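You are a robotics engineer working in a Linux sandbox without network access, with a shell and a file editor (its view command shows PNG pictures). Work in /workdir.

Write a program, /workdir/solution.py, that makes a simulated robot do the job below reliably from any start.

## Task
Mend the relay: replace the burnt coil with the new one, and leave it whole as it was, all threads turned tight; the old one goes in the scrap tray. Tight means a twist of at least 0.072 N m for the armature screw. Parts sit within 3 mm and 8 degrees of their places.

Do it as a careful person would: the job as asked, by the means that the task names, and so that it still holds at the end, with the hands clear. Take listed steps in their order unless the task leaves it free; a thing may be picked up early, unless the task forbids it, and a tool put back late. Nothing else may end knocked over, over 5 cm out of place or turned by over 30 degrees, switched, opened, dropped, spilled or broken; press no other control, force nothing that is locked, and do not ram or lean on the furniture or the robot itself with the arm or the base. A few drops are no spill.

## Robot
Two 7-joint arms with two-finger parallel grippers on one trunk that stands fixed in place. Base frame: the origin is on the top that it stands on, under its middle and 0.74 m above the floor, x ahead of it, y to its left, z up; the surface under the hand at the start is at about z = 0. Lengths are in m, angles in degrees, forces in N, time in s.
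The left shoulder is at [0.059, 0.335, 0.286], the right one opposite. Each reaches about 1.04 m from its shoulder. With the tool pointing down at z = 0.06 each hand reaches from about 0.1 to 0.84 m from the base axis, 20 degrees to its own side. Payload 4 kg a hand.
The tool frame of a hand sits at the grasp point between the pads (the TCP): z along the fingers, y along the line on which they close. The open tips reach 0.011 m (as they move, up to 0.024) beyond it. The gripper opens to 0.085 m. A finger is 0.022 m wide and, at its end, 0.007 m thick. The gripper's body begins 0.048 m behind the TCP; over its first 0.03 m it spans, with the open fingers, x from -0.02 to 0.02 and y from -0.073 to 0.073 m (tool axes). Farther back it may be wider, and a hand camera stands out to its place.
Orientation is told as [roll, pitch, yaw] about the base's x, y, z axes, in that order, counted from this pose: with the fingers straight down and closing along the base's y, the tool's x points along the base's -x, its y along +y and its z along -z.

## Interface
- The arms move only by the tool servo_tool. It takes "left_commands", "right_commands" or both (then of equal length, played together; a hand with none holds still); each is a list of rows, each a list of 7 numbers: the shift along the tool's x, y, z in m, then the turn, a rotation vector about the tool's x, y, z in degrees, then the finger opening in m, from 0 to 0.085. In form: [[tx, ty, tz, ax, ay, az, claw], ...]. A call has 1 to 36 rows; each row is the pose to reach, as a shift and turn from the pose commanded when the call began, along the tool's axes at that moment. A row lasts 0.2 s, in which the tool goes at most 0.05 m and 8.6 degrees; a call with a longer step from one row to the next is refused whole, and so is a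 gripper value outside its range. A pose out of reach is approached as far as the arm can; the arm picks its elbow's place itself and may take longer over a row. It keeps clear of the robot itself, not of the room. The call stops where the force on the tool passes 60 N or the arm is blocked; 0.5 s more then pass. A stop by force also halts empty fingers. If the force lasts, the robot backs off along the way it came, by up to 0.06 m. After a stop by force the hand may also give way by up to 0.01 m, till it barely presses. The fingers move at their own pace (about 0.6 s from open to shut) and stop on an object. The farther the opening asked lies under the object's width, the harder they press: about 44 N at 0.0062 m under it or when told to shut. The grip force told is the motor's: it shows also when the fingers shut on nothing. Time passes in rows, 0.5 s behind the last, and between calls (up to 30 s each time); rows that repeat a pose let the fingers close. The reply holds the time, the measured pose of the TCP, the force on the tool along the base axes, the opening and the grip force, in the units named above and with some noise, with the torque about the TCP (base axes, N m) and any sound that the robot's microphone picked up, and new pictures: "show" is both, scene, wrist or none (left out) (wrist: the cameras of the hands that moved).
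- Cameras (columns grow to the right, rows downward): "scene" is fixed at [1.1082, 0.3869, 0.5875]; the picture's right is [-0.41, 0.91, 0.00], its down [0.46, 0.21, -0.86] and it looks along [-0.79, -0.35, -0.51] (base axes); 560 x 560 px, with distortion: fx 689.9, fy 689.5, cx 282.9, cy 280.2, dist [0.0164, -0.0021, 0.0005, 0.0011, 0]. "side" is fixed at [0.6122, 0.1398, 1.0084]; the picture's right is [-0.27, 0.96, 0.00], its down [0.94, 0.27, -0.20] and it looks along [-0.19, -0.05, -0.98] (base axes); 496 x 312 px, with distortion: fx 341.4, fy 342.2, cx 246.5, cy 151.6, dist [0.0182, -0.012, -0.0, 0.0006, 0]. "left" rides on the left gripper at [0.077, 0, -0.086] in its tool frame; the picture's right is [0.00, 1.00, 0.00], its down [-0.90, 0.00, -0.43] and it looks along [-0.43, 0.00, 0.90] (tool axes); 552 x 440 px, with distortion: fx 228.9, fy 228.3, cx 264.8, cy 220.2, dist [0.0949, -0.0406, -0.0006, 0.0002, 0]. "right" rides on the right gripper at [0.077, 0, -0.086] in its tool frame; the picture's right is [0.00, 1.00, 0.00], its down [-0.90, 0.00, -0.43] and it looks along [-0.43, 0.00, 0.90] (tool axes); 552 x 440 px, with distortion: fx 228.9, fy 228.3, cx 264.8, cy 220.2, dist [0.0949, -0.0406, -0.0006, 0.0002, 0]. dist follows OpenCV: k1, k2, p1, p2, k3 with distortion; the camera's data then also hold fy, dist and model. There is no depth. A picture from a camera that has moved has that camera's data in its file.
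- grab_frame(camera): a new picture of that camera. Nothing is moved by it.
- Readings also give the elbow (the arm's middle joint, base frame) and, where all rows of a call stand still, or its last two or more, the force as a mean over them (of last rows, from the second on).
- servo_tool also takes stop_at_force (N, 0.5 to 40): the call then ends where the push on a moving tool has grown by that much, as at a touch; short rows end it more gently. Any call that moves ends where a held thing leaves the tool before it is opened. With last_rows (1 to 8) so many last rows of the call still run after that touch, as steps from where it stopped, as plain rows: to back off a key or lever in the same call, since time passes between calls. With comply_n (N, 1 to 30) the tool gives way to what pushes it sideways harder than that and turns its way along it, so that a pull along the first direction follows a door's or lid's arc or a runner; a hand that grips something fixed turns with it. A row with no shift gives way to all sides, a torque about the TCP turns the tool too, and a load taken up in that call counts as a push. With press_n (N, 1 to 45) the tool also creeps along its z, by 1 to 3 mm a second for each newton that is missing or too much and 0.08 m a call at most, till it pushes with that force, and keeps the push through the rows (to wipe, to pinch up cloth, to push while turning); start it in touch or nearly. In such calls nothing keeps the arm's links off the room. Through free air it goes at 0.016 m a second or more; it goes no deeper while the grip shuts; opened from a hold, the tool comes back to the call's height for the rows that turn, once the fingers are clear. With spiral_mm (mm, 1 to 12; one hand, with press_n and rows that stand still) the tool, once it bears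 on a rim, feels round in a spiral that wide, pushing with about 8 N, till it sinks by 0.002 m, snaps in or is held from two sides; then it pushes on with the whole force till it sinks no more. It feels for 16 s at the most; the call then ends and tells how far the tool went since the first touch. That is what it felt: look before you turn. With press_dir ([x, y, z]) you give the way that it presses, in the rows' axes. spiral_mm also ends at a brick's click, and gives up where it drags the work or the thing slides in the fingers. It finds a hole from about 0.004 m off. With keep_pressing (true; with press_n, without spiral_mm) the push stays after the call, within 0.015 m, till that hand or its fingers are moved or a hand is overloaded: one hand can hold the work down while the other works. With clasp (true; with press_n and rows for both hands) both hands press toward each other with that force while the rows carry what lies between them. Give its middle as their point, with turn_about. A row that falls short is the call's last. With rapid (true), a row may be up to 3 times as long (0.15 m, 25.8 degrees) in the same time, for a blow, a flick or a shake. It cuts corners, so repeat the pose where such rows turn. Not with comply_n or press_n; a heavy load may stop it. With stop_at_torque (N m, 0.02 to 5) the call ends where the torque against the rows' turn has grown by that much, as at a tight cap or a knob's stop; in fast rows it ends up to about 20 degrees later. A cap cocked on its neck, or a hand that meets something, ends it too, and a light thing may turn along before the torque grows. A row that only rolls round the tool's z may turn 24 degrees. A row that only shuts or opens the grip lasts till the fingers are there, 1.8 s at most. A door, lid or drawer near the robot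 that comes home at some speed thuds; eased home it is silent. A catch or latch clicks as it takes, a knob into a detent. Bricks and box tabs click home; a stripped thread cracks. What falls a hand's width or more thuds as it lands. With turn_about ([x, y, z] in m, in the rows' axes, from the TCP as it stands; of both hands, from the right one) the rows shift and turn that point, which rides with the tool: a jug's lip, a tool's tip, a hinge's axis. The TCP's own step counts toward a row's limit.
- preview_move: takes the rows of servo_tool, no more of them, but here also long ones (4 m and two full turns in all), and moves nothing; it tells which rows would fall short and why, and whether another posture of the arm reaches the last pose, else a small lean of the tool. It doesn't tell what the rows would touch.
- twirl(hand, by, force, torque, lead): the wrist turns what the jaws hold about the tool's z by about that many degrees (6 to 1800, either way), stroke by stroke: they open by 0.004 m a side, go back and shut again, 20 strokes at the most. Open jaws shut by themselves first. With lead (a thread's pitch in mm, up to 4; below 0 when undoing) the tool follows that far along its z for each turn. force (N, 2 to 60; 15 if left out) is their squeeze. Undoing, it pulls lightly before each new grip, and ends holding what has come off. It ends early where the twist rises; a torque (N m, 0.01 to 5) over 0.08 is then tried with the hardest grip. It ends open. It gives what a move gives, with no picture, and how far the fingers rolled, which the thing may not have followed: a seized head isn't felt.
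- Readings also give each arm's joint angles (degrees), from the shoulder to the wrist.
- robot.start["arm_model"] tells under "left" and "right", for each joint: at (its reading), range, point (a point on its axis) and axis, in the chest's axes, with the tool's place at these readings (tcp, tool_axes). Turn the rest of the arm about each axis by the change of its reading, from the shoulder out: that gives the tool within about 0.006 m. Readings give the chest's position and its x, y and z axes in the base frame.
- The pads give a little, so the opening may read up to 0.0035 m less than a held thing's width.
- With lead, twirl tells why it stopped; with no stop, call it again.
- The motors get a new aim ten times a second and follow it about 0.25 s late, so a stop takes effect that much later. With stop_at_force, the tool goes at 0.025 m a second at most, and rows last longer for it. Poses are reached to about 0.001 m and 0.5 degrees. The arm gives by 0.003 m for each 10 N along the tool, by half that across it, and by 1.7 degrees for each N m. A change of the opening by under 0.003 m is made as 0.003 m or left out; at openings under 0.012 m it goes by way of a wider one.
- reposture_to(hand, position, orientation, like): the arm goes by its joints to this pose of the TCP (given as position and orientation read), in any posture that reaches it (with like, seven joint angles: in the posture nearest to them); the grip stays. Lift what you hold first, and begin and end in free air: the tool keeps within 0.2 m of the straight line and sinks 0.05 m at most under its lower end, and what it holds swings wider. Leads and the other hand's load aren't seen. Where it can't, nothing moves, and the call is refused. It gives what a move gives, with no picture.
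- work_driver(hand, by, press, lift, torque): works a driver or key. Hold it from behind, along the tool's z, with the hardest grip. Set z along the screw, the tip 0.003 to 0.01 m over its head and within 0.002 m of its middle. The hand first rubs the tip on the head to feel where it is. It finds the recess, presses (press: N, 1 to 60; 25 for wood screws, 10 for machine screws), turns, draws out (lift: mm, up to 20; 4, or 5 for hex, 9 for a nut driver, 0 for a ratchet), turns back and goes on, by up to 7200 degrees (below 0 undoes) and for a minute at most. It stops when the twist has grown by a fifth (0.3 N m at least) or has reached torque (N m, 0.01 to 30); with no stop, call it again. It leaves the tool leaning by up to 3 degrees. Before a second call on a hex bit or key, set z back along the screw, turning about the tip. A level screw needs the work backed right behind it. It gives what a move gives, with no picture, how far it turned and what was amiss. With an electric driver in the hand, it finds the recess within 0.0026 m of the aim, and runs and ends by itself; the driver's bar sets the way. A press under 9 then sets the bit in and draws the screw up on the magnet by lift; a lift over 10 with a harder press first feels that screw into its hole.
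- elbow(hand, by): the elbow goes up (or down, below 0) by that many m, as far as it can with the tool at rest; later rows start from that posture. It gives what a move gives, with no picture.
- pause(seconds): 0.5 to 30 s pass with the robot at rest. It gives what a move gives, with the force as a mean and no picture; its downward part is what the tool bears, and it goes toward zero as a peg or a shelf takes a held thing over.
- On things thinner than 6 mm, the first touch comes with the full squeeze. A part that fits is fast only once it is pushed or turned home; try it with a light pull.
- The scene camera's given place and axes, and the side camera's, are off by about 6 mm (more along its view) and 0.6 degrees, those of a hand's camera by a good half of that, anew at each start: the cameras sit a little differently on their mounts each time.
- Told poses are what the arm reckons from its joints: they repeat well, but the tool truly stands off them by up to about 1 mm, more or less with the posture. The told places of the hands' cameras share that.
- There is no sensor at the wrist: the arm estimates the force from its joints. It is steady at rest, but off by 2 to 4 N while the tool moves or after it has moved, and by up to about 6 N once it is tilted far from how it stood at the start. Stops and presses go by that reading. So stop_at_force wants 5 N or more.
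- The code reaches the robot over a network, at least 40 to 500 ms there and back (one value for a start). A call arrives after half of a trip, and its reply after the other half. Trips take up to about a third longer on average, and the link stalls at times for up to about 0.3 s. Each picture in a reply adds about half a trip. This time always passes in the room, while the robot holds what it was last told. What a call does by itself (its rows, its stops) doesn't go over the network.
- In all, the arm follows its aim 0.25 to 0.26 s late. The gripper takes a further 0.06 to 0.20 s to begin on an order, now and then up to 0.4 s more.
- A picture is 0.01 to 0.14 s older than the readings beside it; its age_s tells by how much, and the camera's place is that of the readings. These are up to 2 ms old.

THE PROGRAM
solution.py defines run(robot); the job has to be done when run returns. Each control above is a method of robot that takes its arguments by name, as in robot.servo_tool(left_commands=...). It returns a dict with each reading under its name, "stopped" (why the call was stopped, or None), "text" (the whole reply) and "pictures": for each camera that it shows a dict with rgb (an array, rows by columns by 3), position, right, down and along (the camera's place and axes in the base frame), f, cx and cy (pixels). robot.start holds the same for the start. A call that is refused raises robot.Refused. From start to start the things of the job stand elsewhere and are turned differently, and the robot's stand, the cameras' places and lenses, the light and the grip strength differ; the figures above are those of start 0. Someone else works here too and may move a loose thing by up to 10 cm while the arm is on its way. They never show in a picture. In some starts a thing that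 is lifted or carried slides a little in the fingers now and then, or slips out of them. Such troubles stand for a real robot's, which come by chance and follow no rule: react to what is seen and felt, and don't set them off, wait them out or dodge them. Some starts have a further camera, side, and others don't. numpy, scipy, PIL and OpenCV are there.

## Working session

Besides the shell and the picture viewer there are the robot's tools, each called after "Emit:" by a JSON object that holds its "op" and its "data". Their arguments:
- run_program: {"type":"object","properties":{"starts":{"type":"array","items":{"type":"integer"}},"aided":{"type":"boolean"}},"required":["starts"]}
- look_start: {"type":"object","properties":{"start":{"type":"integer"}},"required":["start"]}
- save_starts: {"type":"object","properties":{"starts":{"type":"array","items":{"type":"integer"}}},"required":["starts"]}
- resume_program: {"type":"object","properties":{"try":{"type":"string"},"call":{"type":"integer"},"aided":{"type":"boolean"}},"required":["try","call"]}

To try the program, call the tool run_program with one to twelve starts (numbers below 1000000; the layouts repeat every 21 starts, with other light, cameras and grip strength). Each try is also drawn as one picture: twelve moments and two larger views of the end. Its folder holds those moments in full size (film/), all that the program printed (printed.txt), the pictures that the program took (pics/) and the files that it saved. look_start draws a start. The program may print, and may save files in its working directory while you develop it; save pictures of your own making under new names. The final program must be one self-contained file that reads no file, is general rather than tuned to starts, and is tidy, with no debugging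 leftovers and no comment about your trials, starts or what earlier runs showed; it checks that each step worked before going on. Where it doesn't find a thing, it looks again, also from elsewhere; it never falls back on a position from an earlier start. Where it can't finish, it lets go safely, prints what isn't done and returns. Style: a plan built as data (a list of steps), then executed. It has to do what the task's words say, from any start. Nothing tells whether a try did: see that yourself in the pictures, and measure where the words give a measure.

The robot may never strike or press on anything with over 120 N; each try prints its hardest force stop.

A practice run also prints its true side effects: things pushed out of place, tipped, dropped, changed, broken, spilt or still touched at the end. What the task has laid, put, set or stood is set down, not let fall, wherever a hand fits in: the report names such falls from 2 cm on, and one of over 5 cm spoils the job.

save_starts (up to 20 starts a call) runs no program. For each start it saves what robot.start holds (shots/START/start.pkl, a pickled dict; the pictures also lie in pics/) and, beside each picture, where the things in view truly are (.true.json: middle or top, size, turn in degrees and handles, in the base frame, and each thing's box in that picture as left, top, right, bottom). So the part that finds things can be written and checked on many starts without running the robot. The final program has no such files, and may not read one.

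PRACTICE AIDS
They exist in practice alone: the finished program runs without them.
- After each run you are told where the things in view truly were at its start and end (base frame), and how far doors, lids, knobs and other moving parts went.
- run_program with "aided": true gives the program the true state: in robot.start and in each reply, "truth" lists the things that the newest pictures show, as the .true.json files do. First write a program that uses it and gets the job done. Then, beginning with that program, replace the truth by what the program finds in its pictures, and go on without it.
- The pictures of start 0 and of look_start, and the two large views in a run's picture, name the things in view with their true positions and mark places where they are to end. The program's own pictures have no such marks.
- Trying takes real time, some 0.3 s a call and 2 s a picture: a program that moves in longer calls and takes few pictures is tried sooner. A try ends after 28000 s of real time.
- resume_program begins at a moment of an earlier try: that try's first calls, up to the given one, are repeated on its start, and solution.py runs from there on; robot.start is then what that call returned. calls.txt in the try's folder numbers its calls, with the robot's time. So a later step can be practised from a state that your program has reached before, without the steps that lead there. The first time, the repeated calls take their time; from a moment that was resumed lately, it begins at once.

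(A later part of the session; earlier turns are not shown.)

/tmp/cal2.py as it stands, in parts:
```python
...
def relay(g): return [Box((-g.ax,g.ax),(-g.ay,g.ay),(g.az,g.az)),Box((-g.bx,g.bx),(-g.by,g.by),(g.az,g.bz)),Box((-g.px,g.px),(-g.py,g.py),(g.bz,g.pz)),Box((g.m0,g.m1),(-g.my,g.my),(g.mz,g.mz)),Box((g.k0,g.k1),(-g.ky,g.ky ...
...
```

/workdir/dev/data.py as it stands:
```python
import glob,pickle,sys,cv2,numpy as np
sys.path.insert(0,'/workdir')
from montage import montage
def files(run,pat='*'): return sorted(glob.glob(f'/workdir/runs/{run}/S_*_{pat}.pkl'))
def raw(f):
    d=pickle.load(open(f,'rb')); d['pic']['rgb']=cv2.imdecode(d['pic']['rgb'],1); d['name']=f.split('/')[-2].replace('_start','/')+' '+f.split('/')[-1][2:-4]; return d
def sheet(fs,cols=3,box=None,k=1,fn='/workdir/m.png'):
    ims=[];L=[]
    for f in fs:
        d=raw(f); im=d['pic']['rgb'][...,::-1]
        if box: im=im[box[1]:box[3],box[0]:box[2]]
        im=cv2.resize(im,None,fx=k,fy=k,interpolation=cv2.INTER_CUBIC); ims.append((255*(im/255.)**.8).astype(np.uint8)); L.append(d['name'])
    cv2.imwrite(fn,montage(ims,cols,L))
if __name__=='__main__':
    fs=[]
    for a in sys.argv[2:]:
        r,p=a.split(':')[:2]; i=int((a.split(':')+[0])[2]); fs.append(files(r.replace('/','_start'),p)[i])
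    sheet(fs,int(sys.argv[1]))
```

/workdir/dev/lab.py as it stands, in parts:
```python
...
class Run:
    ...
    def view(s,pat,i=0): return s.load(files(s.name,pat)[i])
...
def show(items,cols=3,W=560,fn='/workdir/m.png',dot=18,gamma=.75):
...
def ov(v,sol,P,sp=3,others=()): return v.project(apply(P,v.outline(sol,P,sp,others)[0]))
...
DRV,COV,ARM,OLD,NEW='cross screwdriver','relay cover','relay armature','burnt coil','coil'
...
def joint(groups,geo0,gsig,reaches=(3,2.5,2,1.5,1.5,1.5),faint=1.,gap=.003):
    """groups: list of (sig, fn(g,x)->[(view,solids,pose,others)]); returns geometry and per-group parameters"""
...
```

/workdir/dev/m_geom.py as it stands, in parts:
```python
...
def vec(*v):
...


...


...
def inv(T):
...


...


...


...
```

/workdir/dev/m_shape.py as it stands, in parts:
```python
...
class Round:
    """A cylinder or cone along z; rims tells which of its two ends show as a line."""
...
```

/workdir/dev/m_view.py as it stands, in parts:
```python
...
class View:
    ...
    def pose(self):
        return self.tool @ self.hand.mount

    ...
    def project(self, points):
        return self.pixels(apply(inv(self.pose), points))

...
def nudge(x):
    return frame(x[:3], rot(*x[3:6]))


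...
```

```bash
cd /workdir && cat > /tmp/parts.py <<'E'
from lab import *
def coil(g): return [Box((-g.f,g.f),(-g.f,g.f),(g.f0,g.f1)),Round(g.w,(g.f1,g.t0)),Round(g.t,(g.t0,g.t1)),Round(g.h,(g.t1-.01,g.t1+.01),rims=(False,True))]
def arm(g): return [Box((g.x0,g.x1),(-g.y,g.y),(g.z,g.z)),Box((g.k0,g.k1),(-g.ky,g.ky),(g.z,g.kz))]+[Box((g.k1,g.c1),sorted((s*g.cy0,s*g.cy1)),(g.z+.3,g.z+.3)) for s in(-1,1)]
def cover(g): return [Box((-g.x,g.x),(-g.y,g.y),(g.z0,g.z1),'clear')]
def tray(g): return [Box((-g.x,g.x),sorted((s*g.y,s*g.iy)),(0,g.z)) for s in(-1,1)]+[Box(sorted((s*g.x,s*g.ix)),(-g.y,g.y),(0,g.z)) for s in(-1,1)]
items=[]
def go(model,geo,sig,pats,name,pose,runs,faint=1.,pick=(1,2)):
    groups=[]
    for n in runs:
        r=Run(n); V=[r.view(*p) for p in pats]; t=V[0].truth[name]; P=pose(vec(*t['centre']),t['yaw']); P[:3,3]+=r.relay['left'][:3,3]*[1,1,0]-np.round(r.relay['left'][:3,3],2)*[1,1,0]
        groups.append(([.001,.001,.0003,0,0,1],lambda g,x,V=V,P=P:[(v,model(g),P@nudge(x),()) for v in V]))
    g,X=joint(groups,geo,sig,(4,3,3,2,2,1.5,1.5),faint); print((np.array(X)*([1e3]*3+[1]*3))[:,[0,1,2,5]].round(1).tolist())
    S=groups[1][1](g,X[1]); items.extend((v,[ov(v,s,P,4)],None) for v,s,P,o in [S[i] for i in pick])
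F=['021/2','021/4','021/15','021/16']
go(coil,dict(f=18,f0=5,f1=10,w=15,t0=39,t=17,t1=42,h=4.5),{'*':1},[('tabs0',),('tabs1',),('tabs2',),('pre_new',-1),('at_new',-1)],NEW,lambda c,y:flat(c[0],c[1],0,y),F,pick=(0,2,4))
go(arm,dict(x0=-41.5,x1=29,y=11,z=3,k0=-12.5,k1=12.5,ky=11,kz=13,c1=27.5,cy0=4,cy1=10),{'*':1},[('arm_far',),('pre_arm',-1),('at_arm',-1),('new_side',),('tabs1',)],ARM,lambda c,y:flat(c[0],c[1],0,y+180)@shift(.006),F)
go(cover,dict(x=43.5,y=27.5,z0=0,z1=72),{'*':1},[('cov_far',),('pre_cov',-1),('at_cov',-1),('arm_far',),('loose',)],COV,lambda c,y:flat(c[0],c[1],0,y),F,.3,pick=(0,1,2))
go(tray,dict(x=65,y=50,ix=61,iy=46,z=30),{'*':1},[('survey_near',),('in_tray',)],'scrap tray',lambda c,y:flat(c[0],c[1],0,y),F,pick=(1,))
show(items,3,560,dot=16)
E
time ./py /tmp/parts.py
```

```text
share [0.76 0.7  0.69 0.75]
{'f': 17.79, 'f0': 2.41, 'f1': 12.59, 'w': 15.01, 't0': 40.04, 't': 17.8, 't1': 41.84, 'h': 3.91}
[[0.0, -0.4, 0.3, 0.1], [0.9, -0.3, -0.0, 0.4], [-0.5, 0.4, -0.0, 0.1], [0.2, 0.1, -0.1, 0.0]]
share [0.87 0.88 0.85 0.86]
{'x0': -40.98, 'x1': 29.14, 'y': 11.09, 'z': 2.98, 'k0': -12.75, 'k1': 12.11, 'ky': 11.19, 'kz': 12.72, 'c1': 27.85, 'cy0': 4.66, 'cy1': 9.34}
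[[0.1, 0.5, 0.2, 0.4], [-0.1, 0.7, -0.2, 0.4], [0.5, 0.1, 0.2, -0.1], [-0.1, 0.3, -0.2, 0.6]]
share [0.69 0.59 0.65 0.65]
{'x': 43.56, 'y': 27.52, 'z0': 0.88, 'z1': 70.39}
[[0.9, 0.1, -0.1, 0.2], [1.0, -0.4, 0.1, 0.0], [-0.2, -0.2, 0.1, 0.0], [0.3, 0.1, -0.1, 0.0]]
share [0.79 0.62 0.75 0.79]
{'x': 65.53, 'y': 50.76, 'ix': 60.71, 'iy': 45.95, 'z': 29.2}
[[0.0, -0.3, 0.2, 0.0], [0.1, 0.4, 0.0, 0.6], [-0.4, 0.5, -0.1, 0.2], [-1.0, -0.0, 0.2, 0.1]]
real	0m5.313s
user	0m5.269s
sys	0m0.216s
```

View /workdir/m.png

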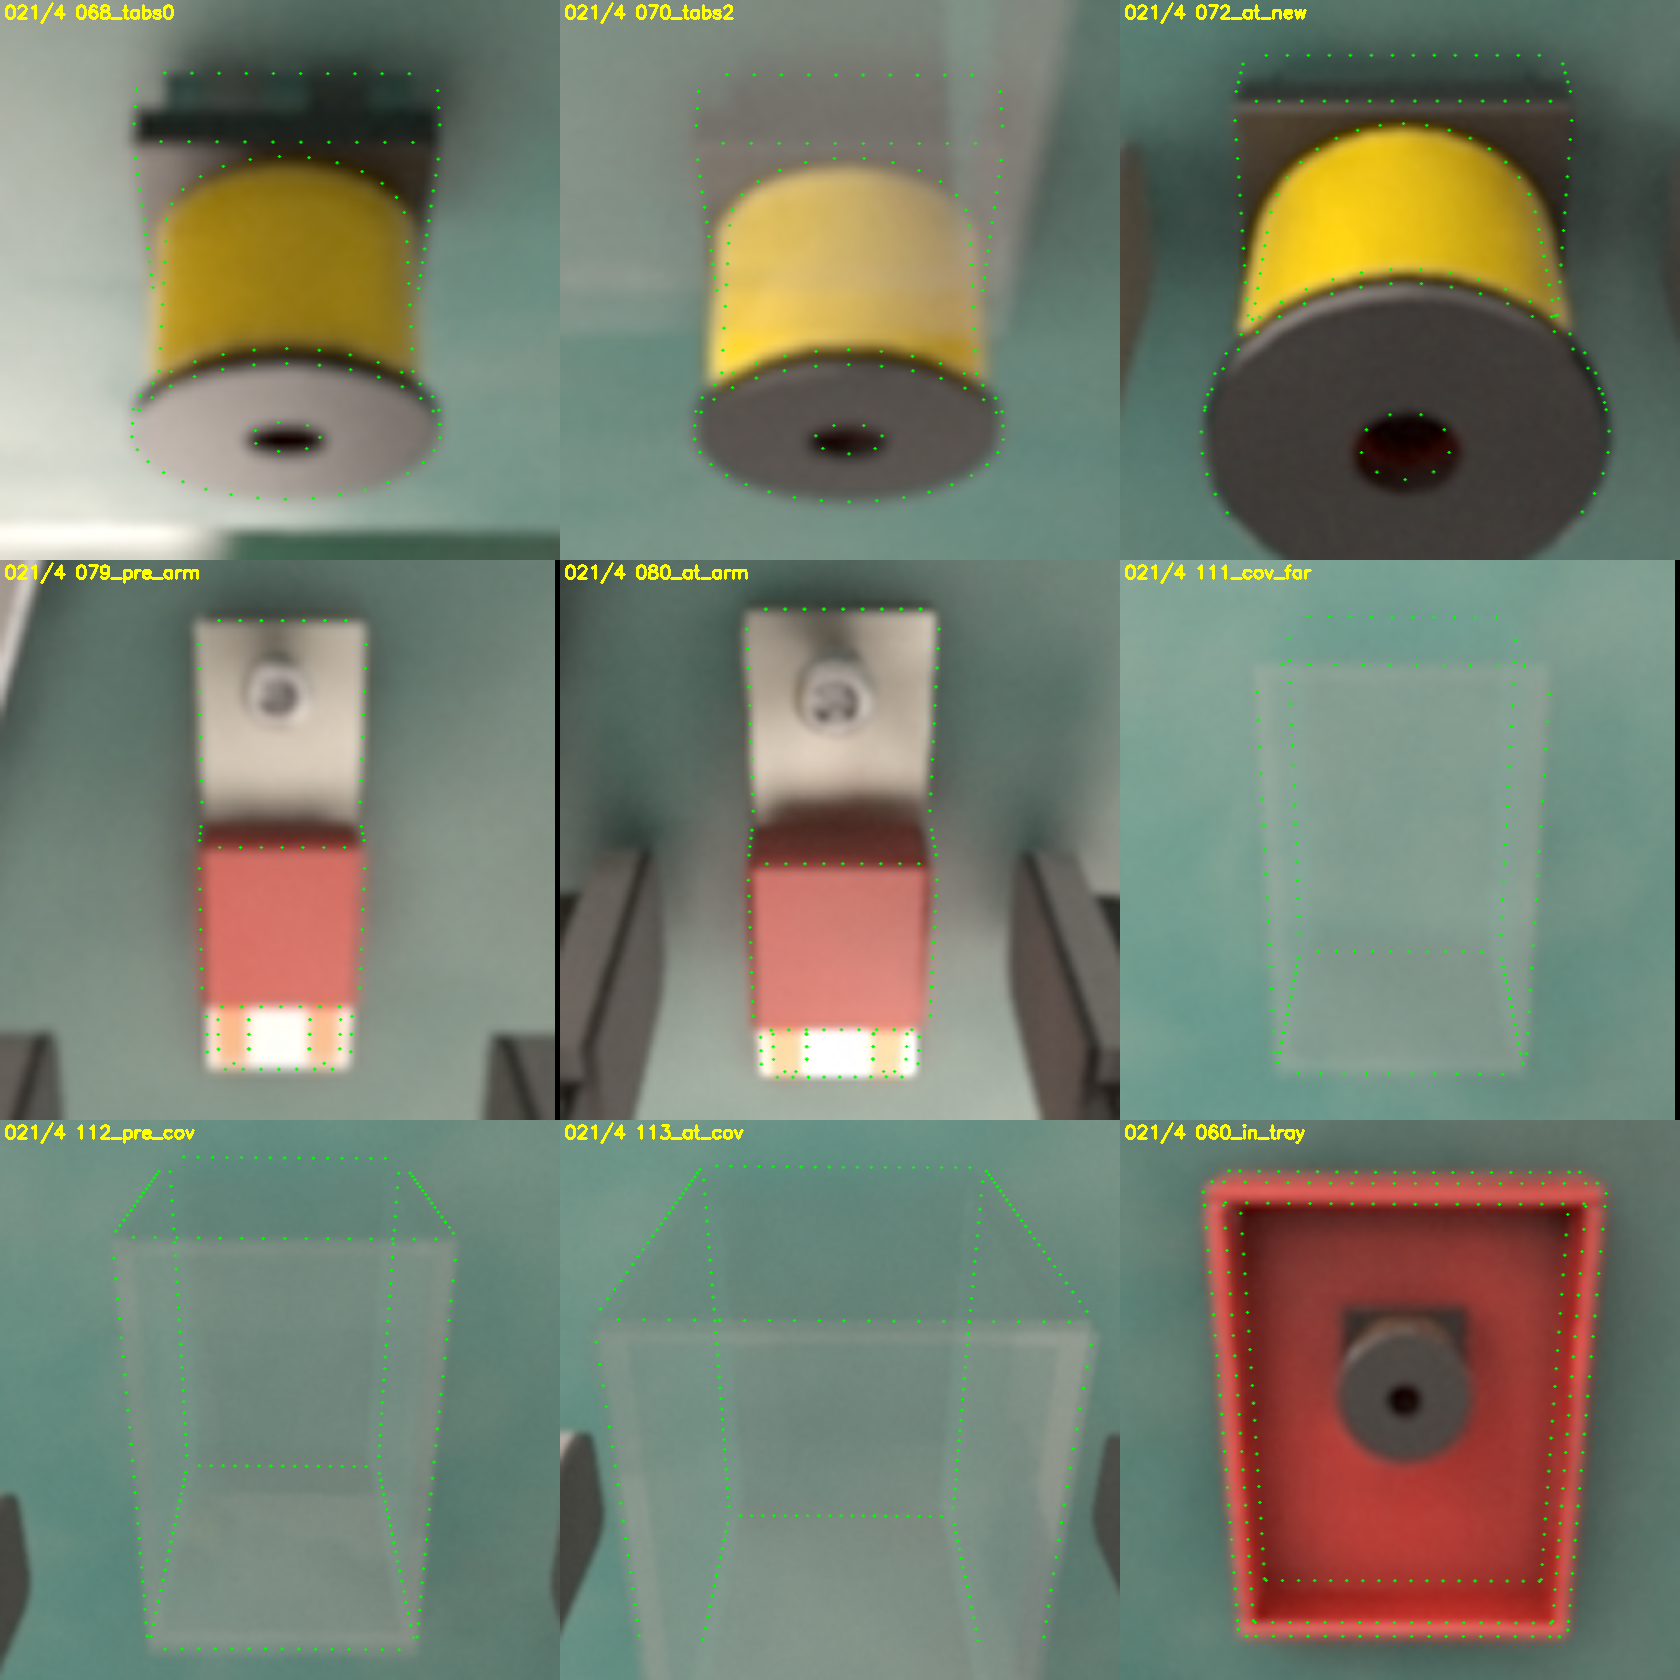

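```bash
cd /workdir && cat > /tmp/t.py <<'E'
from lab import *
def coil(g): return [Box((-g.f,g.f),(-g.f,g.f),(g.f0,g.f1)),Round(g.w,(g.f1,g.t0)),Round(g.t,(g.t0,g.t1)),Round(g.h,(g.t1-.01,g.t1+.01),rims=(False,True))]
groups=[];items=[]
for n in ['021/2','021/4','021/15','021/16']:
    r=Run(n); V=[r.view(*p) for p in [('tabs0',),('tabs1',),('tabs2',),('pre_new',-1),('at_new',-1)]]; t=V[0].truth[NEW]; P=flat(*t['centre'][:2],0,t['yaw'])
    groups.append(([.001,.001,.0002,0,0,1],lambda g,x,V=V,P=P:[(v,coil(g),P@nudge(x),()) for v in V]))
    w=r.view('new_side'); Q=r.relay['left']@shift(.006,0,.032)
    for v,p in[(V[0],P),(V[2],P),(V[1],P),(w,Q)]:
        c=v.project(apply(p,vec(0,0,.012))).astype(int); e=apply(inv(p),v.pose[:3,3]); v.name=f'{n} az {np.degrees(np.arctan2(e[1],e[0])):.0f}'
        items.append((v,[],[c[0]-36,c[1]-30,c[0]+36,c[1]+24]))
g,X=joint(groups,dict(f=18,f0=8,f1=12.5,w=16.5,t0=40,t=17.8,t1=42,h=4.7),{'*':.7},(2,2,1.5,1.5,1.5))
show(items,4,420,gamma=.6)
E
./py /tmp/t.py
```

```text
share [0.77 0.72 0.71 0.75]
{'f': 17.83, 'f0': 7.79, 'f1': 12.5, 'w': 16.21, 't0': 40.08, 't': 17.83, 't1': 41.83, 'h': 4.02}
```

```bash
cd /workdir; ls; ls dev runs; wc -l dev/*.py; cat dev/m_geom.py dev/m_hand.py
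```

```text
__pycache__
dev
m.png
m1.png
montage.py
pics
py
runs
shots
solution.py
start0
dev:
a_job.py
a_log.py
base.py
data.py
kin.py
lab.py
m_geom.py
m_hand.py
m_parts.py
m_shape.py
m_view.py
mk.sh
p1.py
v.py
vis0.py

runs:
002_start0
003_start0
004_start0
005_start0
006_start0
007_start0
008_start0
009_start0
010_start0
011_start0
012_start0
013_start0
014_start0
015_start0
016_start0
017_start0
018_start0
019_start2
020_start0
020_start16
021_start0
021_start11
021_start15
021_start16
021_start17
021_start2
021_start4
021_start9
  204 dev/a_job.py
   40 dev/a_log.py
   69 dev/base.py
   18 dev/data.py
   51 dev/kin.py
   79 dev/lab.py
  136 dev/m_geom.py
  134 dev/m_hand.py
   17 dev/m_parts.py
   93 dev/m_shape.py
  120 dev/m_view.py
  302 dev/p1.py
   17 dev/v.py
  131 dev/vis0.py
 1411 total
import math

import cv2
import numpy as np
from scipy.spatial.transform import Rotation

DOWN = np.diag([-1.0, 1.0, -1.0])
STILL = np.eye(4)


class Retry(Exception):
    """A step went wrong in a way that another attempt can mend."""


class Slipped(Retry):
    """The held thing is no longer between the fingers."""


class Stuck(Exception):
    """The job cannot go on."""


# ---------------------------------------------------------------- geometry

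def vec(*v):
    return np.array(v, float)


def norm(v):
    return float(np.linalg.norm(v))


def rot(*degrees):
    return cv2.Rodrigues(np.radians(vec(*degrees)))[0]


def rotvec(R):
    return np.degrees(Rotation.from_matrix(R[:3, :3]).as_rotvec())


def frame(p=(0, 0, 0), R=np.eye(3)):
    T = np.eye(4)
    T[:3, :3], T[:3, 3] = R, p
    return T


def shift(x=0, y=0, z=0):
    return frame((x, y, z))


def turn(x=0, y=0, z=0):
    return frame(R=rot(x, y, z))


def inv(T):
    return frame(-T[:3, :3].T @ T[:3, 3], T[:3, :3].T)


def apply(T, points):
    return np.asarray(points, float) @ T[:3, :3].T + T[:3, 3]


def facing(roll=0, pitch=0, yaw=0):
    """Tool axes for an orientation as the robot tells it."""
    return Rotation.from_euler('xyz', [roll, pitch, yaw], degrees=True).as_matrix() @ DOWN


def down(p, yaw=0, pitch=0):
    return frame(p, facing(0, pitch, yaw))


def flat(x, y, z=0, yaw=0):
    return frame((x, y, z), rot(0, 0, yaw))


def at_height(T, z):
    return frame((T[0, 3], T[1, 3], z), T[:3, :3])


def heading(T):
    return math.degrees(math.atan2(T[1, 0], T[0, 0]))


def twist_about_z(R):
    return math.degrees(math.atan2(R[1, 0] - R[0, 1], R[0, 0] + R[1, 1]))


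def wrap(angle, period=360):
    return (angle + period / 2) % period - period / 2


class Arm:
    """Kinematics of one arm, to choose elbow-up postures."""

    def __init__(self, start, side):
        model, chest = start['arm_model'][side], vec(*start['chest position'])
        self.sense = 1 if side == 'left' else -1
        self.rest = vec(*model['at'])
        self.limit = np.array(model['range'], float)
        self.points = np.array(model['point']) + chest
        self.axes = np.array([vec(*a) / norm(a) for a in model['axis']])
        axes = Rotation.from_matrix(np.array(model['tool_axes']).T).as_matrix()
        self.tool = frame(vec(*model['tcp']) + chest, axes)
        self.shoulder = self.points[1]

    def forward(self, joints):
        T, points, axes = np.eye(4), [], []
        for p, a, change in zip(self.points, self.axes, joints - self.rest):
            points.append(apply(T, p))
            axes.append(T[:3, :3] @ a)
            R = rot(*(a * change))
            T = T @ frame(p - R @ p, R)
        return T @ self.tool, np.array(points), np.array(axes)

    def posture(self, goal):
        """Joint angles for a tool pose, the elbow as high as the limits allow, or None."""
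        wrist = goal[:3, 3] - 0.31 * goal[:3, 2] - self.shoulder
        q = vec(-self.sense * math.degrees(math.atan2(wrist[1], wrist[0])), 30, 0, 90, 0, 60, 0)
        q[6] = self.sense * twist_about_z(self.forward(q)[0][:3, :3].T @ goal[:3, :3])
        free = [0, 1, 3, 4, 5, 6]
        for swivel in (0, 15, -15, 30, -30):
            q[2] = swivel
            for _ in range(40):
                T, points, axes = self.forward(q)
                error = np.r_[goal[:3, 3] - T[:3, 3], 0.3 * np.radians(rotvec(goal[:3, :3] @ T[:3, :3].T))]
                if norm(error) < 1e-4:
                    break
                J = np.vstack([np.cross(axes, T[:3, 3] - points).T, 0.3 * axes.T])[:, free]
                step = np.degrees(J.T @ np.linalg.solve(J @ J.T + 1e-4 * np.eye(6), error))
                q[free] += step * min(1, 17 / np.abs(step).max())
            else:
                return None
            q = wrap(q)
            if (q > self.limit[:, 0] + 4).all() and (q < self.limit[:, 1] - 4).all():
                return q
        return None


# ---------------------------------------------------------------- motion

class Link:
    """The robot's controls and its newest readings."""

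    def __init__(self, robot):
        self.robot, self.readings = robot, robot.start

    def call(self, control, **arguments):
        reply = getattr(self.robot, control)(**arguments)
        self.readings = reply
        return reply


class Hand:
    def __init__(self, link, side):
        self.link, self.side = link, side
        self.arm = Arm(link.robot.start, side)
        self.mount = CAMERA_MOUNT
        self.opening = 0.085
        self.hold = None

    def read(self, name):
        return self.link.readings[f'{self.side}_{name}']

    @property
    def pose(self):
        return frame(self.read('position'), facing(*self.read('orientation')))

    @property
    def width(self):
        return self.read('gripper_width')

    def check_hold(self):
        if self.hold and self.width < self.hold - 0.005:
            self.hold = None
            raise Slipped(f'the {self.side} hand lost what it held')

    def send(self, steps, **options):
        rows = [[float(v) for v in (*D[:3, 3], *rotvec(D), self.opening)] for D in steps]
        reply = self.link.call('servo_tool', **{f'{self.side}_commands': rows}, **options)
        self.check_hold()
        return reply

    def path(self, goals, step, degrees):
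        """Eased straight legs through the goals, rolling the way that the wrist has room for."""
        at, wrist, poses = self.pose, self.read('joint angles')[6], []
        for goal in goals:
            R = at[:3, :3].T @ goal[:3, :3]
            roll = twist_about_z(R)
            swing = rotvec(R @ rot(0, 0, -roll))
            if abs(wrist + self.arm.sense * roll) > 200:
                roll -= math.copysign(360, roll)
            wrist += self.arm.sense * roll
            way = goal[:3, 3] - at[:3, 3]
            count = math.ceil(1.3 * max(norm(way) / step, math.hypot(norm(swing), roll) / degrees, 0.5))
            for u in np.linspace(0, 1, count + 1)[1:]:
                u -= 0.3 * math.sin(2 * math.pi * u) / (2 * math.pi)
                poses.append(frame(at[:3, 3] + u * way, at[:3, :3] @ rot(*(u * swing)) @ rot(0, 0, u * roll)))
            at = goal
        return poses

    def move(self, *goals, step=None, rest=0, show=None):
        poses = self.path(goals, step or (0.025 if self.hold else 0.045), 8) + [goals[-1]] * rest
        base = self.pose
        while poses:
            n = 1
            while n < min(36, len(poses)) and norm(rotvec(inv(base) @ poses[n])) < 170:
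                n += 1
            part, poses = poses[:n], poses[n:]
            reply = self.send([inv(base) @ T for T in part], **({'show': show} if show and not poses else {}))
            base = part[-1]
            if reply['stopped']:
                raise Retry(f'the {self.side} hand was stopped: {reply["stopped"]}')
        miss = inv(goals[-1]) @ self.pose
        if norm(miss[:3, 3]) > 0.006 or norm(rotvec(miss)) > 3:
            raise Retry(f'the {self.side} hand fell short of its goal')
        return reply

    def travel(self, goal):
        """Through free air to a pose, ending with the elbow up."""
        joints = self.arm.posture(goal)
        if joints is None:
            raise Retry(f'a pose is out of the {self.side} hand\'s reach')
        angles = Rotation.from_matrix(goal[:3, :3] @ DOWN).as_euler('xyz', degrees=True)
        try:
            reply = self.link.call('reposture_to', hand=self.side, position=goal[:3, 3].tolist(),
                                   orientation=angles.tolist(), like=joints.tolist())
        except self.link.robot.Refused:
            self.move(goal)
            return
        self.check_hold()
        if reply['stopped']:
            raise Retry(f'the {self.side} arm was stopped: {reply["stopped"]}')

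    def rise(self, height):
        if self.pose[2, 3] < height - 0.002:
            self.move(at_height(self.pose, height))

    def settle(self, goal, point=(0, 0, 0), tolerance=0.0004):
        """Bring a point that rides with the tool to where it is at the goal."""
        for _ in range(3):
            error = apply(goal, point) - apply(self.pose, point)
            if not tolerance < norm(error) < 0.01:
                break
            self.send([frame(self.pose[:3, :3].T @ error * 0.8)] * 3)

    def slide(self, rise, step, **options):
        """Straight up or down."""
        way = self.pose[2, :3] * rise
        count = min(36, math.ceil(abs(rise) / step))
        return self.send([frame(way * (i + 1) / count) for i in range(count)], **options)

    def grip(self, opening):
        self.opening, self.hold = opening, None
        self.send([STILL] * 2)

    def look(self, *goals):
        if goals:
            reply = self.move(*goals, rest=2, show='wrist')
        else:
            reply = self.send([STILL] * 2, show='wrist')
        return View(reply['pictures'][self.side], self)

    def aimed(self, target, distance, axes):
        """The tool pose with these axes whose camera has the target in the middle of its picture."""
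        return frame(target - axes @ apply(self.mount, (0, 0, distance)), axes)

    def leaning(self, target, lean, roll=0):
        """Tool axes that point down and away from the shoulder; with no roll the camera is on the far side."""
        away = target[:2] - self.arm.shoulder[:2]
        return facing(0, -lean, math.degrees(math.atan2(away[1], away[0]))) @ rot(0, 0, 180 + roll)
```

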